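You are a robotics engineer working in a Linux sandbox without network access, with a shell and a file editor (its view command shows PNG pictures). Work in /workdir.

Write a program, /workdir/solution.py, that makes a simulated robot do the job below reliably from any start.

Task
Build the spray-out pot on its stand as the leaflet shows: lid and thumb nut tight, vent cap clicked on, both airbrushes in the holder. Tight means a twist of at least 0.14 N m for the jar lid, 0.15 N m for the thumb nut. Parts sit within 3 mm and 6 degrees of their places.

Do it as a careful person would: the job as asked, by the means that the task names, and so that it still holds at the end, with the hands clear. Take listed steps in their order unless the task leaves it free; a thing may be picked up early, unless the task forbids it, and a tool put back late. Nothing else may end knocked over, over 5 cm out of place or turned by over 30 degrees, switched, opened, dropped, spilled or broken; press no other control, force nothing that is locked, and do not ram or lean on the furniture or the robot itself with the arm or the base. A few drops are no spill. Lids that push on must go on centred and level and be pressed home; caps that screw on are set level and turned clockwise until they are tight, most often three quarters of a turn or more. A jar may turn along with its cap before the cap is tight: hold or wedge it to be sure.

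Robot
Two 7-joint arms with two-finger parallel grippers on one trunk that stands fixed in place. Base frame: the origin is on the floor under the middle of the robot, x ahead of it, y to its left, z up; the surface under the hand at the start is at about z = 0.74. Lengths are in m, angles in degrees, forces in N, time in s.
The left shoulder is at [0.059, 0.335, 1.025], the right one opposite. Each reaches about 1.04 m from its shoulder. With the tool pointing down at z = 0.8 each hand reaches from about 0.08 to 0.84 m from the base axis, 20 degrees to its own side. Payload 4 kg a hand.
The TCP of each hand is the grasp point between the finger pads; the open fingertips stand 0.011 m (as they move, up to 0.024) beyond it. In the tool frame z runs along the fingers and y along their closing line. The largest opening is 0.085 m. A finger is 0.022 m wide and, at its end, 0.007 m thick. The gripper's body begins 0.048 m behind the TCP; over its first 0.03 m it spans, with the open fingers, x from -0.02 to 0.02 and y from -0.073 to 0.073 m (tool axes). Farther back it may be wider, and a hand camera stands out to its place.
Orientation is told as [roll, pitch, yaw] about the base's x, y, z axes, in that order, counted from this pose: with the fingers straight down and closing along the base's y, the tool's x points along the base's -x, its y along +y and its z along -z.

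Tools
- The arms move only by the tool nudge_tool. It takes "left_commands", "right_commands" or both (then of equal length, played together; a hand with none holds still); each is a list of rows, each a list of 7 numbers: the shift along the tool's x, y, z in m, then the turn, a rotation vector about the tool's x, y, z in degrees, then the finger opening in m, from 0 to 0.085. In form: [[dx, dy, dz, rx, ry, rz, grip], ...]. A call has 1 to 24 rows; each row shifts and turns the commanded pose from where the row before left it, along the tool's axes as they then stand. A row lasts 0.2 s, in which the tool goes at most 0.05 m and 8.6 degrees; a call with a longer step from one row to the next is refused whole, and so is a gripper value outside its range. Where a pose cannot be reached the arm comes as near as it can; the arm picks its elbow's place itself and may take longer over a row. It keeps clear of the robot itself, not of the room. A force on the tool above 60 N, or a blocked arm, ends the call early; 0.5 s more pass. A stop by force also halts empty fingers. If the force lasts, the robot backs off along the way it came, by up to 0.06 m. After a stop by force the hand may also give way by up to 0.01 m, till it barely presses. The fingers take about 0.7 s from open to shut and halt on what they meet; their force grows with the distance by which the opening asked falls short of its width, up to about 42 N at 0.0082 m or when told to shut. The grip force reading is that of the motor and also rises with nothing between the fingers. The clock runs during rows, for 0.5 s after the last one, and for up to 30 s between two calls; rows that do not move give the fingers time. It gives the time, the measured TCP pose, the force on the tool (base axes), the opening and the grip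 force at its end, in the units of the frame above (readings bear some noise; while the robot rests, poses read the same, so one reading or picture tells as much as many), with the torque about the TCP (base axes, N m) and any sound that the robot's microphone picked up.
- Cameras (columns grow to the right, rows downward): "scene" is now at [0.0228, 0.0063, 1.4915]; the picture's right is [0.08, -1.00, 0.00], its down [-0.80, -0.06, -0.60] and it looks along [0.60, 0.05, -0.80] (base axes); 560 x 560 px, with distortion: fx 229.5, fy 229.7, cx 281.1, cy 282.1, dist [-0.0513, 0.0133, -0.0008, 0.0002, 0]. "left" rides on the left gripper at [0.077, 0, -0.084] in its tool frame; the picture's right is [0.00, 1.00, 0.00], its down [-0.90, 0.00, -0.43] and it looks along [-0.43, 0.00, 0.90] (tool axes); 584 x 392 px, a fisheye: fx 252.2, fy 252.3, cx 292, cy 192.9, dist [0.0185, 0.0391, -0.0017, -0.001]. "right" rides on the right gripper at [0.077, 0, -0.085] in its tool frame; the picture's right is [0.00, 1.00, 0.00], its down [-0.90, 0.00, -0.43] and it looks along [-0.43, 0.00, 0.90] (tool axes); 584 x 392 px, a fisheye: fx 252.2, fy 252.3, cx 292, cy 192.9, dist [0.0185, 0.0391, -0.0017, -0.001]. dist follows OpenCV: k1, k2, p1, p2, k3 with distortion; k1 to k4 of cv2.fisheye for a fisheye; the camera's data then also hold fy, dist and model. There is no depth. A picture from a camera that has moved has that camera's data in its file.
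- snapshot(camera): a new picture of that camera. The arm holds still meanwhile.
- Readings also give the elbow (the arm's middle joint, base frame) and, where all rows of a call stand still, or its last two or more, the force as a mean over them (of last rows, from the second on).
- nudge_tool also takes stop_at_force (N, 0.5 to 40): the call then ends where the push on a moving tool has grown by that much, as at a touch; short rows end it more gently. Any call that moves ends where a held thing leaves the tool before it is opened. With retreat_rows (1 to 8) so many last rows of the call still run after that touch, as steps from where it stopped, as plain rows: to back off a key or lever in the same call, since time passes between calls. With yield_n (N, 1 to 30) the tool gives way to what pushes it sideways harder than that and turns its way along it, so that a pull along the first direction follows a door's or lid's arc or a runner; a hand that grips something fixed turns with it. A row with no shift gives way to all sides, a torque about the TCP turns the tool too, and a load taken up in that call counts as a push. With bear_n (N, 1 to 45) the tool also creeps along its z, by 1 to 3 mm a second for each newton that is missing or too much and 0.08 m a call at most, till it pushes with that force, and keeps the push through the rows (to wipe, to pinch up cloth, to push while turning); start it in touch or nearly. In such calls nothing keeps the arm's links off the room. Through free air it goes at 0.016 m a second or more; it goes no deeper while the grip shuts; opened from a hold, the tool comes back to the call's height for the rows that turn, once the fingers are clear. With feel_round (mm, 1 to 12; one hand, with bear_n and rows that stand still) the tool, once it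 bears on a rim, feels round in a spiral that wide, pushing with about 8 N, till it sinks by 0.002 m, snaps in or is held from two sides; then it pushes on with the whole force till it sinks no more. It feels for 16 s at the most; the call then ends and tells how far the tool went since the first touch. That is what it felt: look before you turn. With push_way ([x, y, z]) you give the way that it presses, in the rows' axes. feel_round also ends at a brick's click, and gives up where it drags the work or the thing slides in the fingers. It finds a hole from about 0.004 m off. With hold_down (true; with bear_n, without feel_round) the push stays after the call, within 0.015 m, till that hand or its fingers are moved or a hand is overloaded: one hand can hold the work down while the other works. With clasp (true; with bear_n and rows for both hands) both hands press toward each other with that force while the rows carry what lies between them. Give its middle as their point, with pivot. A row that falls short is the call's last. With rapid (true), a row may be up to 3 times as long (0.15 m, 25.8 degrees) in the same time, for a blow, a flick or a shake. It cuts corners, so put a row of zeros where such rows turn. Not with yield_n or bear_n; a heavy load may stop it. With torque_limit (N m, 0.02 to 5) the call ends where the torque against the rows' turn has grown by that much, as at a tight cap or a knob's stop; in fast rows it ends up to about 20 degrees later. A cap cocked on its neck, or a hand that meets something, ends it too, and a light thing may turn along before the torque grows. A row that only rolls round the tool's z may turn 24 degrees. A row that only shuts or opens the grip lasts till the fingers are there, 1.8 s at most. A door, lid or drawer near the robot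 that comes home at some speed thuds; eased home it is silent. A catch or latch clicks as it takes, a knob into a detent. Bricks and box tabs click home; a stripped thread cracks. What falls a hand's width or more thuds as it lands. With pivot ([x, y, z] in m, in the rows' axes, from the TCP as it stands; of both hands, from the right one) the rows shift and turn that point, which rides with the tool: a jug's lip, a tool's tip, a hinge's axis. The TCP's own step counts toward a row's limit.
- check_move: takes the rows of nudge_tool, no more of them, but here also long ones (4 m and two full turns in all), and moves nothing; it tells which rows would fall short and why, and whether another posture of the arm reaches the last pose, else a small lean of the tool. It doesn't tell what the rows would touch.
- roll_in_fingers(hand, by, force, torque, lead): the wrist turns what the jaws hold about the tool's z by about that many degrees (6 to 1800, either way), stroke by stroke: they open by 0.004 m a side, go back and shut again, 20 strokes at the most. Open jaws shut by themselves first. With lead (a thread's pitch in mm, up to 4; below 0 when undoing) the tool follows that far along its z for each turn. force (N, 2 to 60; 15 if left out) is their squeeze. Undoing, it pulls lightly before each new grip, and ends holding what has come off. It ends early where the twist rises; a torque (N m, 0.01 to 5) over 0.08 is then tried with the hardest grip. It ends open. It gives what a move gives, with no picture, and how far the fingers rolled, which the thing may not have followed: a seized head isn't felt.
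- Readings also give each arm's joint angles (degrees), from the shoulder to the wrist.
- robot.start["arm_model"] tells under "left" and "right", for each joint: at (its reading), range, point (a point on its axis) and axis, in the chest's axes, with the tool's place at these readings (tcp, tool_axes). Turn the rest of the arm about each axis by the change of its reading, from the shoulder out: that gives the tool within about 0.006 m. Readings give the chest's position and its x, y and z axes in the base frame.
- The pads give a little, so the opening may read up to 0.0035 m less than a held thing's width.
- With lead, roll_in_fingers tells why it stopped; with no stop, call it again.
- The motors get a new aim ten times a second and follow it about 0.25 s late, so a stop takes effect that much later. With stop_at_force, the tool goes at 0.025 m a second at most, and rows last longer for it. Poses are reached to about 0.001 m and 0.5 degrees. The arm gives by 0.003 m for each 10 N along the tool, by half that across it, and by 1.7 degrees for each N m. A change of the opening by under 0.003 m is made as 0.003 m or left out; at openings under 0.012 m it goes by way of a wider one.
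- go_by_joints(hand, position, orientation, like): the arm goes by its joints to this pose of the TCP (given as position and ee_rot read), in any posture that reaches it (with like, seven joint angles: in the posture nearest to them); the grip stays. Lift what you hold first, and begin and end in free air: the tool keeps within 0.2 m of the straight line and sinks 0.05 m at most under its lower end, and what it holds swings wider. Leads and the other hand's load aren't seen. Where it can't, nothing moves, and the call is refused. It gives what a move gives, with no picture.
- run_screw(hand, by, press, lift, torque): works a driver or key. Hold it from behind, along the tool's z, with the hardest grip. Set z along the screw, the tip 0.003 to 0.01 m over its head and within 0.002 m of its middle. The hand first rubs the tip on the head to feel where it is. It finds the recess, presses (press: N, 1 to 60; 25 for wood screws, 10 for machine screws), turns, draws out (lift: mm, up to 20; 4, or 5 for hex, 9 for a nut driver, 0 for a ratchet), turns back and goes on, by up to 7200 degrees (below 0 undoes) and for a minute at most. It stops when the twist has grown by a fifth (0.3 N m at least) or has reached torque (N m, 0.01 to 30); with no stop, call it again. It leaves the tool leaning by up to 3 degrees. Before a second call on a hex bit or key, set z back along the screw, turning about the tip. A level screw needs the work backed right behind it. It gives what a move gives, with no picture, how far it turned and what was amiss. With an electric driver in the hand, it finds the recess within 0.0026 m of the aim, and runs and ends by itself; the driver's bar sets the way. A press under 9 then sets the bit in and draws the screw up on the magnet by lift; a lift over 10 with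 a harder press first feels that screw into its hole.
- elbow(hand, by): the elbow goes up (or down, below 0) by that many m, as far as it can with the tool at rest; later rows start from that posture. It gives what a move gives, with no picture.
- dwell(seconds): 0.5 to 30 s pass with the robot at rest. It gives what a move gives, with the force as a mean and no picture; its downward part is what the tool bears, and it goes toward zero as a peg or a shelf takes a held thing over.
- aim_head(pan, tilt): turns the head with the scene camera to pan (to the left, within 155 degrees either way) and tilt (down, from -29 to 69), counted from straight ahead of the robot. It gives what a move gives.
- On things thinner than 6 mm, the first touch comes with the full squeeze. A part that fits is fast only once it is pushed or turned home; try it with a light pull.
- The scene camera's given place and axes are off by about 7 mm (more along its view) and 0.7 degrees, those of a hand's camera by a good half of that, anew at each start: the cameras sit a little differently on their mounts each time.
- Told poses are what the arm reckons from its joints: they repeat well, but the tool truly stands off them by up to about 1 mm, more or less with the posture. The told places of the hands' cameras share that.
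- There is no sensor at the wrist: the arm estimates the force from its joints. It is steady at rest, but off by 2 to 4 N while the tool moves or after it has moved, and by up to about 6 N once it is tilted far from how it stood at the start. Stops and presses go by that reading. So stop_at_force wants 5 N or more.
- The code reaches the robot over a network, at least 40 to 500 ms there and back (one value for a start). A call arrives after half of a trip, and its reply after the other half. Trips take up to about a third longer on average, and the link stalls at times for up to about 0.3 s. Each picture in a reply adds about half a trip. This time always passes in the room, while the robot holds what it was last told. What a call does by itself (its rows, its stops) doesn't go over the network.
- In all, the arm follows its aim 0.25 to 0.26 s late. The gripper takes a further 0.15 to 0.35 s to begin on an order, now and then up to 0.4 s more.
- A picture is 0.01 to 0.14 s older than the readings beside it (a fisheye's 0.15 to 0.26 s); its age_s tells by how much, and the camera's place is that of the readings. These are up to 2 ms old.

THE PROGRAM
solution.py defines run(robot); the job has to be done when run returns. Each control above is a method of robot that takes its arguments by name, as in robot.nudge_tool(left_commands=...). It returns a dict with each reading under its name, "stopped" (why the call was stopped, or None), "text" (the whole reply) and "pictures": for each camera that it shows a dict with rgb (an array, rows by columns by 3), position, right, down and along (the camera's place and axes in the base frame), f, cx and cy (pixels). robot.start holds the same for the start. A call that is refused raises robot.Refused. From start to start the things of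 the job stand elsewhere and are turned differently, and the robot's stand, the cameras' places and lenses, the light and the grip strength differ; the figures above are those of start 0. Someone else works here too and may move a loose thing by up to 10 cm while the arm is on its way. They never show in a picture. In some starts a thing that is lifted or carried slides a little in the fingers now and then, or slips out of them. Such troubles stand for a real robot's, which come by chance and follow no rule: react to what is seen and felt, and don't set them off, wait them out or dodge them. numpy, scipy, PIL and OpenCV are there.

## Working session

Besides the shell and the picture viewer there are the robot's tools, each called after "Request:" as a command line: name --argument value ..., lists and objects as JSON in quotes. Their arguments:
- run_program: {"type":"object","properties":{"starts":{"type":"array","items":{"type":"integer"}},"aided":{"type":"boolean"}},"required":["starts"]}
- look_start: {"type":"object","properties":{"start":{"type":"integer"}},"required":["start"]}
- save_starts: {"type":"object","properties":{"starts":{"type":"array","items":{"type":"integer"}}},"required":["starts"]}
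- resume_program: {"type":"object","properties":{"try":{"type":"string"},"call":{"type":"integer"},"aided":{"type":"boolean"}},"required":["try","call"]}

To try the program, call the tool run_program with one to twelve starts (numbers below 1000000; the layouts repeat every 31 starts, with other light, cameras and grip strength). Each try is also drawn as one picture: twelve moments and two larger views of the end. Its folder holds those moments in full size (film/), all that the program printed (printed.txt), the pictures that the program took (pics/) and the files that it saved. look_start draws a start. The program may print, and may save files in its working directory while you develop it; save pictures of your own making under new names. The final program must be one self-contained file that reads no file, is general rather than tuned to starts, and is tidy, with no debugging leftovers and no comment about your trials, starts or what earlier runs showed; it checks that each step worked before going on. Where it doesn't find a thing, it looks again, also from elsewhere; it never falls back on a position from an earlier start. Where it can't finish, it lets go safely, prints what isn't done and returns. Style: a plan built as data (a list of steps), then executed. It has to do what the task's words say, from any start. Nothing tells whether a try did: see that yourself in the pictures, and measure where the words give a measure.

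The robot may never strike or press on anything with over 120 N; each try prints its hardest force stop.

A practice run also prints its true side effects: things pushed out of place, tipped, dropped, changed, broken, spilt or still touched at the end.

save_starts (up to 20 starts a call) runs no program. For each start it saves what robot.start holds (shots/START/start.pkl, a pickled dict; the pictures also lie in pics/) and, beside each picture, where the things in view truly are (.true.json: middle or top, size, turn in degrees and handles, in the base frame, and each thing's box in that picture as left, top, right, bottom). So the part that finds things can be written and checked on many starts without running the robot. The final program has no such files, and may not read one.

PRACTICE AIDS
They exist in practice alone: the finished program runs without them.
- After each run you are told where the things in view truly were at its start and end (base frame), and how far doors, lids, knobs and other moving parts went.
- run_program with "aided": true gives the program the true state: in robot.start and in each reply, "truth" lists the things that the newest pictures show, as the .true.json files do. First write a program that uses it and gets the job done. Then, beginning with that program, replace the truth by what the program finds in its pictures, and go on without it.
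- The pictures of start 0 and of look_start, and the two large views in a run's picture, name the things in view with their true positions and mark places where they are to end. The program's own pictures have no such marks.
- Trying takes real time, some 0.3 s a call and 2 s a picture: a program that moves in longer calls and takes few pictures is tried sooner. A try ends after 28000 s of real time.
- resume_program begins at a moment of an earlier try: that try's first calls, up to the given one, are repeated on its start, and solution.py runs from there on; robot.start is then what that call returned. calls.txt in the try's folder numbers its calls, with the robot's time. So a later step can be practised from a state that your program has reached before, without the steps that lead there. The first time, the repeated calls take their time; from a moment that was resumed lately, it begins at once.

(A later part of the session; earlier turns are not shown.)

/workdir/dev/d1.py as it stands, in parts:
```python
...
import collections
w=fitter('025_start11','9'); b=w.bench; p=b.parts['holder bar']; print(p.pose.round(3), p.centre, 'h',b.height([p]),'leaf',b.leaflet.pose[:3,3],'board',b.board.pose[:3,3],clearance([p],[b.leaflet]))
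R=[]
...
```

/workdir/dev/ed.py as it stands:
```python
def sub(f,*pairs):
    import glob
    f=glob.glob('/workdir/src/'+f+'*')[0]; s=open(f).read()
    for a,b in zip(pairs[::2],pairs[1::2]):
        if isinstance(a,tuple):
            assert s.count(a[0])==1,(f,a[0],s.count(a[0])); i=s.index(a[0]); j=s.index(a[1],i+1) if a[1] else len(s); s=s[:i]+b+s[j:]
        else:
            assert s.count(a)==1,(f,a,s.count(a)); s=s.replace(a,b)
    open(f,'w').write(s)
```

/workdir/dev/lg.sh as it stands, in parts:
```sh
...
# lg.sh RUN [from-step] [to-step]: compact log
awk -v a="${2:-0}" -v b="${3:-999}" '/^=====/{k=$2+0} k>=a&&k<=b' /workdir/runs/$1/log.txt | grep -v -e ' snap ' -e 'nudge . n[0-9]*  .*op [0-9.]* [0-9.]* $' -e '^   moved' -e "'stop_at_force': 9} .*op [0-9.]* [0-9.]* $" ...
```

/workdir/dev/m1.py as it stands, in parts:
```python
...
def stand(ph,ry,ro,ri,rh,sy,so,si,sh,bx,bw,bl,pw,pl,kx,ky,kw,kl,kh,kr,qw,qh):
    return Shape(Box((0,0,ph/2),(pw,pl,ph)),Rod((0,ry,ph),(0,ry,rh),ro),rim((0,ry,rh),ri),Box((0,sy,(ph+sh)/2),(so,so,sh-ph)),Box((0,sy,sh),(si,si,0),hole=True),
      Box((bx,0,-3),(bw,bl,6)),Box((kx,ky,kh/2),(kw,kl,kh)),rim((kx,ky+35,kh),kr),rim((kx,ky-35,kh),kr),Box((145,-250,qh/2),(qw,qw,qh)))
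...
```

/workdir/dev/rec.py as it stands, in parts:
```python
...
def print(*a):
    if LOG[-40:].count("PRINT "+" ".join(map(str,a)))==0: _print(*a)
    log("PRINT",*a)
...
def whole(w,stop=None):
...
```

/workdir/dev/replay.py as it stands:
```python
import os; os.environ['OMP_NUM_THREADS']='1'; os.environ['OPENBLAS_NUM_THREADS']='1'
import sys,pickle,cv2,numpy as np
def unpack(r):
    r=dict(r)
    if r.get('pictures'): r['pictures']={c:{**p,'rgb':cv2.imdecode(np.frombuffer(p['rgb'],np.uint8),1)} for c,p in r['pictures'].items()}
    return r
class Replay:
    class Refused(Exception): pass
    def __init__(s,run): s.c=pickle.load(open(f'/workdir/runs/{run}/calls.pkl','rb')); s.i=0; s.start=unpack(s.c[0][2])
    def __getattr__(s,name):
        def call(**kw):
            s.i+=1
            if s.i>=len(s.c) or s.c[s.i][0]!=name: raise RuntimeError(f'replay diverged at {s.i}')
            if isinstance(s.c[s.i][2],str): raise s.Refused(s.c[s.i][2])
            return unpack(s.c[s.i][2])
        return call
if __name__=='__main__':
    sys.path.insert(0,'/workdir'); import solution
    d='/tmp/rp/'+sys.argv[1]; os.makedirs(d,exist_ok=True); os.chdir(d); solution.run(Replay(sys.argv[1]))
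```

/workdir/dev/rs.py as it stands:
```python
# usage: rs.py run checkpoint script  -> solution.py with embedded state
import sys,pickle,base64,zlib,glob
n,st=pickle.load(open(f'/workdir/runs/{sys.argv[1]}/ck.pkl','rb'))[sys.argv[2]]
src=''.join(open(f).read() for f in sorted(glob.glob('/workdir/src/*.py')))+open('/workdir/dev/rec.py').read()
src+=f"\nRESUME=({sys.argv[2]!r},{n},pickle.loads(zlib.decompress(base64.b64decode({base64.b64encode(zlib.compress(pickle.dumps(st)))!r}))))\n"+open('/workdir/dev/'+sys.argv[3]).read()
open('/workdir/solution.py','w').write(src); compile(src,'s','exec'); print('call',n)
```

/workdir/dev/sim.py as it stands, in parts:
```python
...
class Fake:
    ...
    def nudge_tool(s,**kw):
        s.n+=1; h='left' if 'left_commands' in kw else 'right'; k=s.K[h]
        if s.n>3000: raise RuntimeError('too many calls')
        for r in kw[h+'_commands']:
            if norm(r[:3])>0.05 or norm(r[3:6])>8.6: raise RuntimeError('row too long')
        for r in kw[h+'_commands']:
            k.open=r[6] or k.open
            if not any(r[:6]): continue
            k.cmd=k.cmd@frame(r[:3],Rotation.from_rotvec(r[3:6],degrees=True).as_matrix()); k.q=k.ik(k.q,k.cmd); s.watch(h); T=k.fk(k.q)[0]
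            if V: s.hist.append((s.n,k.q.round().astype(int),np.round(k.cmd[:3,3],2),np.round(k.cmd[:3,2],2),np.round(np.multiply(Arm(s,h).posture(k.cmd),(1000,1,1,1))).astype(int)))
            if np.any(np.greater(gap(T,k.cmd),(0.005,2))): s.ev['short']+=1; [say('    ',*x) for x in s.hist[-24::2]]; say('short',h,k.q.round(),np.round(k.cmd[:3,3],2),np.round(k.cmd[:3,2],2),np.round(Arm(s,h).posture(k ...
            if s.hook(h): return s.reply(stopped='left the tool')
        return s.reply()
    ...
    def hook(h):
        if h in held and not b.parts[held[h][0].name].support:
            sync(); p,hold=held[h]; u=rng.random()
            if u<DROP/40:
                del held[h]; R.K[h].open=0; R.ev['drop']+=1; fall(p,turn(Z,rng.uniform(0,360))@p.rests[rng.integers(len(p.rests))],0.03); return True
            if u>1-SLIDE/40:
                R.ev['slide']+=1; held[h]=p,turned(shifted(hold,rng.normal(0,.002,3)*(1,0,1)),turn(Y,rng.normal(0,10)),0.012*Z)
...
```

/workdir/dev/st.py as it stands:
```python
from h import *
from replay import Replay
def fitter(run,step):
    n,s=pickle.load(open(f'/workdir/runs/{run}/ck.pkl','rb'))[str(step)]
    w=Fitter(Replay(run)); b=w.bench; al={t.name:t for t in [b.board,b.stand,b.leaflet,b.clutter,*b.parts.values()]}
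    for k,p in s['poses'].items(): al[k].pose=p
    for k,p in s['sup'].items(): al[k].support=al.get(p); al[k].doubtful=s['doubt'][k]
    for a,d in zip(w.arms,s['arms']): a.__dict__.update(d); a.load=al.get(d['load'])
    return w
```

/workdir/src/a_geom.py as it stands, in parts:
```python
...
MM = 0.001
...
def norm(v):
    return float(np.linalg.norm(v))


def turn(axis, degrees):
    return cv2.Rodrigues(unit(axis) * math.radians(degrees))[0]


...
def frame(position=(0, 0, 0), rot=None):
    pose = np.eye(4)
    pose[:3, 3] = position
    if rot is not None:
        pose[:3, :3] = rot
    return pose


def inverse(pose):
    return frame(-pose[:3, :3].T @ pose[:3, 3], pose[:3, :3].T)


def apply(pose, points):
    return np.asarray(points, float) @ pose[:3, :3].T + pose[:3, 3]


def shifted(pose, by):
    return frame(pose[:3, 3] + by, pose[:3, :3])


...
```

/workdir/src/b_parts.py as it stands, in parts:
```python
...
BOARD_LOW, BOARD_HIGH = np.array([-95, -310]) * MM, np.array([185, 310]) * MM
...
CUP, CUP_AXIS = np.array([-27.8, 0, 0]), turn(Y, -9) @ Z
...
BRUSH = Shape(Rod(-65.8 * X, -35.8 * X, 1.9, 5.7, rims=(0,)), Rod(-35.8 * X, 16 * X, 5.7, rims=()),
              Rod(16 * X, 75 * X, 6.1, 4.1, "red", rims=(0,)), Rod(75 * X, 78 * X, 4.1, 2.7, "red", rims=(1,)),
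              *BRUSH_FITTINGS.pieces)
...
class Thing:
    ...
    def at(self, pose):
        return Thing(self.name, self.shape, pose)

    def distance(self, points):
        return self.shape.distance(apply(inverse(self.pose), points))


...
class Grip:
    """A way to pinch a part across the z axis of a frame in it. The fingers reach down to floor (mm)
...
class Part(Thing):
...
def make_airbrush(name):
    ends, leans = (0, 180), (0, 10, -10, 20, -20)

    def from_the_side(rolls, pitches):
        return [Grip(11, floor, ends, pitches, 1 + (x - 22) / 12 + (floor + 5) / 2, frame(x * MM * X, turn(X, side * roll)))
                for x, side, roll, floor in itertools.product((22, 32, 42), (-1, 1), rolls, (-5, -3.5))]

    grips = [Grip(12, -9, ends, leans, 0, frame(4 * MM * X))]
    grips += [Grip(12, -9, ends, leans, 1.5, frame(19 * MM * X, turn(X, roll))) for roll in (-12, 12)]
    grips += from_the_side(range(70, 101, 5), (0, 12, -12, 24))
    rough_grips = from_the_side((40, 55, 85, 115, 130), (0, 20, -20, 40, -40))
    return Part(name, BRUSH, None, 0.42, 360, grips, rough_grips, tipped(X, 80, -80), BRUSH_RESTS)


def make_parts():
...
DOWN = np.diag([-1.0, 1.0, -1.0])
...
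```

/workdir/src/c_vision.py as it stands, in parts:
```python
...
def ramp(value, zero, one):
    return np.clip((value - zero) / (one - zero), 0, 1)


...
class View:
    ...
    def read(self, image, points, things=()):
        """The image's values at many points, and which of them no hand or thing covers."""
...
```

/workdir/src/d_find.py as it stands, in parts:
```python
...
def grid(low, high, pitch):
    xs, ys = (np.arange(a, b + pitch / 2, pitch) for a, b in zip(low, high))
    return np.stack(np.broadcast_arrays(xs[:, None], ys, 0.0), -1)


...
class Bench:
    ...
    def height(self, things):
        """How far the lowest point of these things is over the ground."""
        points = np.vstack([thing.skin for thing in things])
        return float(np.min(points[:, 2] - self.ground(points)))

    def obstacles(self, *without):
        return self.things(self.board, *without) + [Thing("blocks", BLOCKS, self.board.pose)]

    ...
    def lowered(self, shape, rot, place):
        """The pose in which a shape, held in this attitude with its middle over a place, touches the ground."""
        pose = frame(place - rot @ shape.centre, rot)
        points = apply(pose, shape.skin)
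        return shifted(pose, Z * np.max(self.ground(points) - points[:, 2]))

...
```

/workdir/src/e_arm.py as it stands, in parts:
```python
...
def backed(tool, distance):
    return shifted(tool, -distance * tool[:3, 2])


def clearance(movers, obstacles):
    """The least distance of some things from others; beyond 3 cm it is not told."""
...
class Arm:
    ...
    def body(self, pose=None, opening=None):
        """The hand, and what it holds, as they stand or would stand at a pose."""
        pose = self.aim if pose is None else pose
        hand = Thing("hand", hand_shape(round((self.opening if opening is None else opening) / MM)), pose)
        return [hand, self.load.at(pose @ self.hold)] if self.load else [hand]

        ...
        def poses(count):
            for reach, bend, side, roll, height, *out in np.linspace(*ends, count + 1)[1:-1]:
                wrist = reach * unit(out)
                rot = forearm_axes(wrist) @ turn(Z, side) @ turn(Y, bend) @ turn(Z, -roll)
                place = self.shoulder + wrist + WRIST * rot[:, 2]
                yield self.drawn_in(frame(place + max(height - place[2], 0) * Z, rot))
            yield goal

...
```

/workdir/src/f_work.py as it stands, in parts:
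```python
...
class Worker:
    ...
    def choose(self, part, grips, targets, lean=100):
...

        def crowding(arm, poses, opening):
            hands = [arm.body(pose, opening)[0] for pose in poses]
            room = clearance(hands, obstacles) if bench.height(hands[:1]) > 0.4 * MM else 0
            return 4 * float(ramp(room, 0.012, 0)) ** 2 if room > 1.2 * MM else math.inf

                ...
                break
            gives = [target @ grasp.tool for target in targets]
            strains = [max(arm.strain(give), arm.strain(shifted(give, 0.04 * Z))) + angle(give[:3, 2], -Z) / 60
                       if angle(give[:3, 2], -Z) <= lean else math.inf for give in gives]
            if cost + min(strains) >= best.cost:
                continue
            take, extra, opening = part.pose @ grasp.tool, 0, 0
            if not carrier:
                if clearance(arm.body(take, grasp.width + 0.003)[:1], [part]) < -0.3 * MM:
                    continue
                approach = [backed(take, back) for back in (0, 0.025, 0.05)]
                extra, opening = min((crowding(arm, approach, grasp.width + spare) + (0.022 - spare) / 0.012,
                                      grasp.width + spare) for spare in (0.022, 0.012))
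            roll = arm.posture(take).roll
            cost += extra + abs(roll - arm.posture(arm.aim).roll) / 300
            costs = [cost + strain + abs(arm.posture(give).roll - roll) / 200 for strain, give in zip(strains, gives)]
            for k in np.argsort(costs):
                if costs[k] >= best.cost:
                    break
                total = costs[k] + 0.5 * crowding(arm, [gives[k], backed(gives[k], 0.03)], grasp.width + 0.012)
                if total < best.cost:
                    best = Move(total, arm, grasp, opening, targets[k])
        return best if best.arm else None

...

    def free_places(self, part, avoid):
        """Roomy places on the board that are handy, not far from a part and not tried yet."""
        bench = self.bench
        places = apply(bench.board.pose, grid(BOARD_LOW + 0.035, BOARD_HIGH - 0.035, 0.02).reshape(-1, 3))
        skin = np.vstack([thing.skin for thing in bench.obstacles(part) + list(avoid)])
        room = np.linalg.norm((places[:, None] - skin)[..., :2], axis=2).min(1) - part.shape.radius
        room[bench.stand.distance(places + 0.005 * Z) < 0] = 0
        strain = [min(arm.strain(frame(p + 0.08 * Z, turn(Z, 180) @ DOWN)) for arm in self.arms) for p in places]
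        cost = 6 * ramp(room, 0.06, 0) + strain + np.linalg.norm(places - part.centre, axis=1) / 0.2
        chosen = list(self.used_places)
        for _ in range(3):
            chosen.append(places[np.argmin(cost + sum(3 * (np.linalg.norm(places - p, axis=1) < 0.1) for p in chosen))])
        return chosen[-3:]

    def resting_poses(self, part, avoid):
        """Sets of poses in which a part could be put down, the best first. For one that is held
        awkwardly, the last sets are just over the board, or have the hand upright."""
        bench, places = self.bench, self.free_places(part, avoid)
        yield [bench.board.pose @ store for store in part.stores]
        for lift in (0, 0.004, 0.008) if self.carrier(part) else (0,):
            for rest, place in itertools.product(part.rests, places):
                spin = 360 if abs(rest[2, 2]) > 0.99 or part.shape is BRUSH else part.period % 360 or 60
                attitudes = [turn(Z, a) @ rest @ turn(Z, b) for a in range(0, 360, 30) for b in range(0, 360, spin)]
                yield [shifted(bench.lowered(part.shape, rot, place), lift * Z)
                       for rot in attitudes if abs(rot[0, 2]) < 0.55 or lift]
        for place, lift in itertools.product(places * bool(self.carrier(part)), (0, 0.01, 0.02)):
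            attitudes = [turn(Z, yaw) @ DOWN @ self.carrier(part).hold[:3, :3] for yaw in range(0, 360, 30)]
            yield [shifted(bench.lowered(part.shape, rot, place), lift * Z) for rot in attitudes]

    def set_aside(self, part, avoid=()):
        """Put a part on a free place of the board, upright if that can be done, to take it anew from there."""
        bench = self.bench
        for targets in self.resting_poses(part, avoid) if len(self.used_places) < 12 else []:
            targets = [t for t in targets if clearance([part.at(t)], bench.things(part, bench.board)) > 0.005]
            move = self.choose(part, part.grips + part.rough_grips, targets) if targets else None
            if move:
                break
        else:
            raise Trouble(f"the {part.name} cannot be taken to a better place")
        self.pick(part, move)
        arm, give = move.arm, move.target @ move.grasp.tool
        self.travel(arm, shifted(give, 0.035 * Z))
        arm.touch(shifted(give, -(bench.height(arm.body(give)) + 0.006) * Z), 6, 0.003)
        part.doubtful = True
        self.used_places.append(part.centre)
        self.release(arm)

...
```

```bash
cd /workdir; cat > /tmp/e.py <<'E'
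exec(open('/workdir/dev/ed.py').read())
sub('f',('    def free_places','    def set_aside'),'''    def free_places(self, part, avoid):
        """Roomy places on the board that are not far from a part, not tried yet, and handy for the nearer arm."""
        bench = self.bench
        arm = self.carrier(part) or min(self.arms, key=lambda a: norm(a.shoulder - part.centre))
        places = apply(bench.board.pose, grid(BOARD_LOW + 0.035, BOARD_HIGH - 0.035, 0.02).reshape(-1, 3))
        skin = np.vstack([thing.skin for thing in bench.obstacles(part) + list(avoid)])
        room = np.linalg.norm((places[:, None] - skin)[..., :2], axis=2).min(1)
        room[bench.stand.distance(places + 0.005 * Z) < 0] = 0
        strain = [arm.strain(frame(place + 0.08 * Z, turn(Z, 180) @ DOWN)) for place in places]
        cost = 9 * ramp(room, part.shape.radius + 0.06, 0) + strain + np.linalg.norm(places - part.centre, axis=1) / 0.2
        chosen = list(self.used_places)
        for _ in range(3):
            chosen.append(places[np.argmin(cost + sum(3 * (np.linalg.norm(places - p, axis=1) < 0.1) for p in chosen))])
        return chosen[-3:]

    def resting_poses(self, part, avoid):
        """Sets of poses in which a part could be put down, the best first. For awkward holds, the later
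        sets are just over the board, and the last ones have the hand upright."""
        bench, places, carrier = self.bench, self.free_places(part, avoid), self.carrier(part)
        yield [bench.board.pose @ store for store in part.stores]
        for lift, rest, place in itertools.product((0, 0.006), part.rests, places):
            spin = 360 if abs(rest[2, 2]) > 0.99 or part.shape is BRUSH else part.period % 360 or 60
            attitudes = [turn(Z, a) @ rest @ turn(Z, b) for a in range(0, 360, 30) for b in range(0, 360, spin)]
            yield [shifted(bench.lowered(part.shape, rot, place), lift * Z)
                   for rot in attitudes if abs(rot[0, 2]) < 0.55 or lift]
        for lift, place in itertools.product((0, 0.01, 0.02), places if carrier else []):
            attitudes = [turn(Z, yaw) @ DOWN @ carrier.hold[:3, :3] for yaw in range(0, 360, 30)]
            yield [shifted(bench.lowered(part.shape, rot, place), lift * Z) for rot in attitudes]

''')
E
python3 /tmp/e.py; cd dev; python3 - <<'E'
from st import *
w=fitter('025_start11','9'); a=w.arms[1]
for p in ((.6,-.2),(.6,-.4),(.6,0),(.7,-.3)): print([round(a.strain(frame((*p,.826),turn(Z,k)@DOWN)),1) for k in (0,90,180)])
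s=open('sim.py').read()
s=s.replace("if s.hook(h): return","if len(kw)==1 and len(kw[h+'_commands'])>2 and s.hook(h): return")
open('sim.py','w').write(s)
E
```

```text
[0.8, 0, 0]
[inf, 0, 0]
[0.5, 0, 0]
[inf, 0, 0]
```

```bash
cd /workdir; cat > /tmp/e.py <<'E'
exec(open('/workdir/dev/ed.py').read())
sub('b','''    grips += from_the_side(range(70, 101, 5), (0, 12, -12, 24))
''','''    grips += from_the_side(range(70, 101, 5), (0, 12, -12, 24))
    grips += [Grip(23, floor, (90, 270), (0,), 2 + (floor + 6) / 4,
                   frame((CUP + 25.5 * CUP_AXIS) * MM, turn(Y, -9) @ turn(X, roll)))
              for roll in range(-100, 101, 10) for floor in (-6, -4.5, -3)]
''')
sub('f','''            room = clearance(hands, obstacles) if bench.height(hands[:1]) > 0.4 * MM else 0
''','''            fits = min(bench.height(hands[:1]), clearance(hands[:1], [part.at(poses[0] @ inverse(grasp.tool))])) > 0.4 * MM
            room = clearance(hands, obstacles) if fits else 0
''','def crowding(arm, poses, opening):','def crowding(arm, grasp, poses, spare):',
'hands = [arm.body(pose, opening)[0] for pose in poses]','hands = [arm.body(pose, grasp.width + spare)[0] for pose in poses]',
'crowding(arm, approach, grasp.width + spare)','crowding(arm, grasp, approach, spare)',
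'crowding(arm, [gives[k], backed(gives[k], 0.03)], grasp.width + 0.012)','crowding(arm, grasp, [gives[k], backed(gives[k], 0.04)], 0.012)')
sub('f','''            fits = min(bench.height(hands[:1]), clearance(hands[:1], [part.at(poses[0] @ inverse(grasp.tool))])) > 0.4 * MM
''','''            fits = bench.height(hands[:1]) > 0.4 * MM
''','''grasp.width + spare) for spare in (0.022, 0.012))''','''grasp.width + spare) for spare in spares)''',
'''                if clearance(arm.body(take, grasp.width + 0.003)[:1], [part]) < -0.3 * MM:
                    continue
''','''                clear = [clearance(arm.body(take, grasp.width + spare)[:1], [part]) > -0.3 * MM
                         for spare in (0.003, 0.012, 0.024)]
                if not all(clear[:2]):
                    continue
                spares = (0.022, 0.012) if clear[2] else (0.012,)
''')
E
python3 /tmp/e.py; cd dev; cat > x11.py <<'E'
@experiment
def run(w):
    for n in ('first airbrush','second airbrush'):
        p=w.bench.parts[n]; p.grips=[g for g in p.grips if g.width!=11]
    whole(w)
E
python3 rs.py 027_start4 12 x11.py; (timeout 3000 python3 sim.py 31 93 0.15 0.3 > /tmp/sim1.txt 2>&1 &)
```

```text
call 408
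```

Request:
resume_program --try "027_start4" --call 408 --aided true

```text
start 4: the program ran to its end; ended at 978 s after 86 calls; force stops 0; side effects: none; picture: runs/028_start4/film.png
truly, at the start (base frame, m): jar middle [0.557, 0.333, 0.78], turned 71.0 degrees; splash guard middle [0.745, 0.277, 0.765], turned 66.0 degrees; vent filter middle [0.523, 0.003, 0.754], turned 89.0 degrees; square post middle [0.758, -0.2, 0.8], turned -90.0 degrees; holder bar middle [0.691, -0.161, 0.754], turned -45.0 degrees; red-handled airbrush middle [0.457, 0.025, 0.747], turned 129.0 degrees; red-handled airbrush middle [0.513, -0.245, 0.751], turned 38.0 degrees; jar lid middle [0.527, 0.22, 0.763], turned 88.0 degrees; vent cap middle [0.757, 0.17, 0.756], turned -163.0 degrees; thumb nut middle [0.668, 0.201, 0.753], turned -157.0 degrees; pot stand middle [0.613, 0.05, 0.765], turned -90.0 degrees; pot board middle [0.658, 0.05, 0.751], turned -90.0 degrees; ink middle [0.538, -0.445, 0.777], turned -90.0 degrees; fixative middle [0.608, -0.48, 0.777], turned -90.0 degrees; thinner middle [0.543, -0.515, 0.777], turned -90.0 degrees; pad box middle [0.573, 0.555, 0.754], turned -2.0 degrees
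truly, at the end (base frame, m): jar middle [0.612, 0.112, 0.792], turned 65.0 degrees; square post middle [0.612, -0.008, 0.812], turned -90.0 degrees; holder bar middle [0.612, -0.008, 0.851], turned -90.0 degrees; red-handled airbrush middle [0.616, 0.032, 0.875], turned -90.0 degrees; red-handled airbrush middle [0.616, -0.047, 0.875], turned -90.0 degrees; jar lid middle [0.61, 0.112, 0.833], turned -93.0 degrees; vent cap middle [0.612, 0.112, 0.853], turned -176.0 degrees; thumb nut middle [0.612, -0.008, 0.862], turned -167.0 degrees; thinner middle [0.543, -0.515, 0.777], turned -90.0 degrees; ink middle [0.538, -0.445, 0.777], turned -90.0 degrees; fixative middle [0.608, -0.48, 0.777], turned -90.0 degrees; pad box middle [0.573, 0.555, 0.754], turned -2.0 degrees; folded white t-shirt middle [0.403, -0.66, 0.771], turned -89.0 degrees; folded white t-shirt middle [0.413, -0.656, 0.75], turned -91.0 degrees; polish tin middle [0.563, 0.635, 0.753], turned -90.0 degrees; caddy middle [0.593, -0.665, 0.757], turned -90.0 degrees
truly, parts that move: brown carton right wall turns from 90 (shut) to 0 (open) degrees: 2 at the start, 2 to 2 on the way, 2 at the end; brown carton right top flap turns from 90 (shut) to 0 (open) degrees: -0 at the start, -0 to -0 on the way, -0 at the end
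done
```

```bash
cd /workdir/dev; grep -v -e ' snap ' -e ^END ../runs/028_start4/log.txt | sed -e 's/ T \[[^]]*\]//' -e 's/ postures.*//' | grep -e moved -e CHOOSE -e SHOWS -e JUMP -e INSERT -e CHECK -e stop_at -e ' n1 .*op 0.02' | cut -c1-170 | head -40
```

```text
CHOOSE first airbrush left cost 4.6 open 0.045 take-tilt 3 give-tilt 80 tool [-32.3  17.6  28.3]
CHOOSE first airbrush left cost 3.9 open 0.045 take-tilt 7 give-tilt 90 tool [-31.8  17.9  25.2]
SHOWS ['pick'] first airbrush True [0.64] [457.1  30.7 747.9] tilt 83.3 yaw -108.9 err [-0.4 -0.6  0.5] true tilt 85 yaw 129.0
  #417 t863.5 nudge l n5 {'stop_at_force': 9} [0.443, 0.0687, 0.7691] [-1.1, 2.9, 152.2] F [0.2, -0.2, 0.1] op 0.0452 0.0 
  #418 t864.9 nudge l n1  [0.443, 0.0687, 0.7693] [-1.1, 2.9, 152.2] F [0.2, 0.0, 0.2] op 0.0224 45.2 
  #424 t874.7 nudge l n1  [0.5827, 0.0503, 0.9321] [42.4, -76.4, -133.1] F [-0.6, 0.9, 0.1] op 0.0224 44.7 
SHOWS ['insert'] first airbrush True [0.59, 0.65] [614.7  31.9 903.7] tilt 0.2 yaw -2.0 err [-0.2 -1.3  0.2] true tilt 2 yaw -92.0
   moved first airbrush [ 0.5  0.2 -0.5] [ 0.  -0.1 -0.6] 0.9s
  #431 t884.8 nudge l n1  [0.5819, 0.0515, 0.9231] [43.5, -76.8, -132.8] F [-0.3, 0.8, -0.1] op 0.0224 44.9 
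  #432 t888.1 nudge l n13 {'stop_at_force': 6} [0.5818, 0.0508, 0.9026] [45.9, -76.7, -135.2] F [-0.5, 0.8, 1.1] op 0.0224 45.1 stopped in row 13 (left hand): TOUCH
INSERTED first airbrush proud -0.3
SHOWS ['check'] first airbrush True [0.6, 0.71] [612.4  35.1 873.9] tilt 3.0 yaw 0.7 err [ 0.6  0.1 -0.4] true tilt 3 yaw -90.0
   JUMP first airbrush [-2.4  2.2 -0.3] [-1.7 -1.3  1.4] 0.7s
CHECK first airbrush True [-0.9  0.6 -0.6]
CHOOSE second airbrush left cost 8.4 open 0.045 take-tilt 29 give-tilt 70 tool [-32.8  18.2  31.7]
CHOOSE second airbrush left cost 7.9 open 0.045 take-tilt 29 give-tilt 70 tool [-32.8  18.2  31.7]
SHOWS ['pick'] second airbrush True [0.69] [ 511.9 -238.1  752. ] tilt 98.8 yaw -95.9 err [-0.2  0.7  0.5] true tilt 96 yaw 38.0
  #451 t916.9 nudge l n5 {'stop_at_force': 9} [0.482, -0.2041, 0.7687] [8.2, -27.5, -18.4] F [-1.3, 0.2, 1.0] op 0.0452 0.0 
  #452 t918.2 nudge l n1  [0.4817, -0.2037, 0.7688] [8.1, -27.5, -18.7] F [-0.9, 0.4, 1.0] op 0.0224 45.1 
  #457 t926.1 nudge l n1  [0.3994, -0.0688, 0.8831] [-2.5, 24.6, 29.7] F [-0.8, 0.5, -3.2] op 0.0224 44.2 
  #461 t932.0 nudge l n1  [0.5507, -0.042, 0.9398] [-20.4, 64.6, 64.6] F [-0.2, 1.0, -0.2] op 0.0224 44.9 
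  #462 t932.9 nudge l n1  [0.5798, -0.0258, 0.9453] [-24.7, 68.4, 66.7] F [-0.7, 1.1, -1.2] op 0.0224 44.7 
  #463 t934.4 nudge l n1  [0.5809, -0.026, 0.9342] [-24.6, 68.4, 66.7] F [-0.8, 2.0, -0.2] op 0.0224 44.9 
SHOWS ['insert'] second airbrush True [0.73, 0.69] [613.5 -45.2 902. ] tilt 2.3 yaw -0.4 err [-0.4  0.7 -0.5] true tilt 3 yaw -90.0
   moved second airbrush [ 0.7 -1.  -0.8] [-2.2 -0.5 -0.1] 0.7s
  #470 t942.9 nudge l n1  [0.5795, -0.0275, 0.9296] [-21.3, 66.2, 69.8] F [-0.3, 0.9, -0.8] op 0.0224 44.4 
  #471 t946.2 nudge l n13 {'stop_at_force': 6} [0.5792, -0.0277, 0.9081] [-22.3, 66.2, 68.7] F [-0.4, 0.0, 1.9] op 0.0224 44.7 stopped in row 13 (left hand): TOUCH
INSERTED second airbrush proud -0.3
SHOWS ['check'] second airbrush True [0.73, 0.73] [610.  -47.1 874.7] tilt 3.4 yaw -0.7 err [ 0.2 -0.2 -1.5] true tilt 3 yaw -90.0
   JUMP second airbrush [-2.4 -1.2  0.2] [-0.7 -3.  -0.1] 0.7s
CHECK second airbrush True [-1.3 -0.2 -0.2]
SHOWS ['check'] first airbrush True [0.75, 0.61] [609.9  32.  875.2] tilt 4.4 yaw 0.4 err [ 0.1  0.1 -0.8] true tilt 4 yaw -90.0
   JUMP first airbrush [-1.2 -1.6  1.6] [ 1.9 -2.3 -0.8] 0.7s
CHECK first airbrush True [-1.8 -1.1  0.6]
```

```bash
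cd /workdir && cat /tmp/sim1.txt | tail -80 && wc -l src/*.py && ls
```

```text
42 FAIL 339 {elbow: 5} {j6: 27.03, elb: 1.13, arms: 0.21} [8x the holder bar cannot be taken to a better place] 176s
43 ok 611 {slide: 2, elbow: 6, drop: 1} {j6: 32.38, elb: 1.13, arms: 0.2} [1x the right hand has no clear way] 35s
53 ok 808 {slide: 2, aside: 7, elbow: 10, drop: 3} {j6: 25.43, elb: 1.1, arms: 0.2} [1x the post does not sit in its place] 51s
73 FAIL 343 {elbow: 7} {j6: 27.07, elb: 1.13, arms: 0.21} [8x the holder bar cannot be taken to a better place] 142s
74 ok 522 {elbow: 6} {j6: 32.38, elb: 1.13, arms: 0.19} [1x the right hand has no clear way] 25s
ok 60/62 calls 545 {'slide': 69, 'elbow': 389, 'drop': 52, 'aside': 32} cpu 31
  217 src/a_geom.py
  206 src/b_parts.py
  247 src/c_vision.py
  238 src/d_find.py
  262 src/e_arm.py
  378 src/f_work.py
  318 src/g_job.py
 1866 total
dev
pics
runs
shots
solution.py
src
src_bak1
start0
summ.py
```

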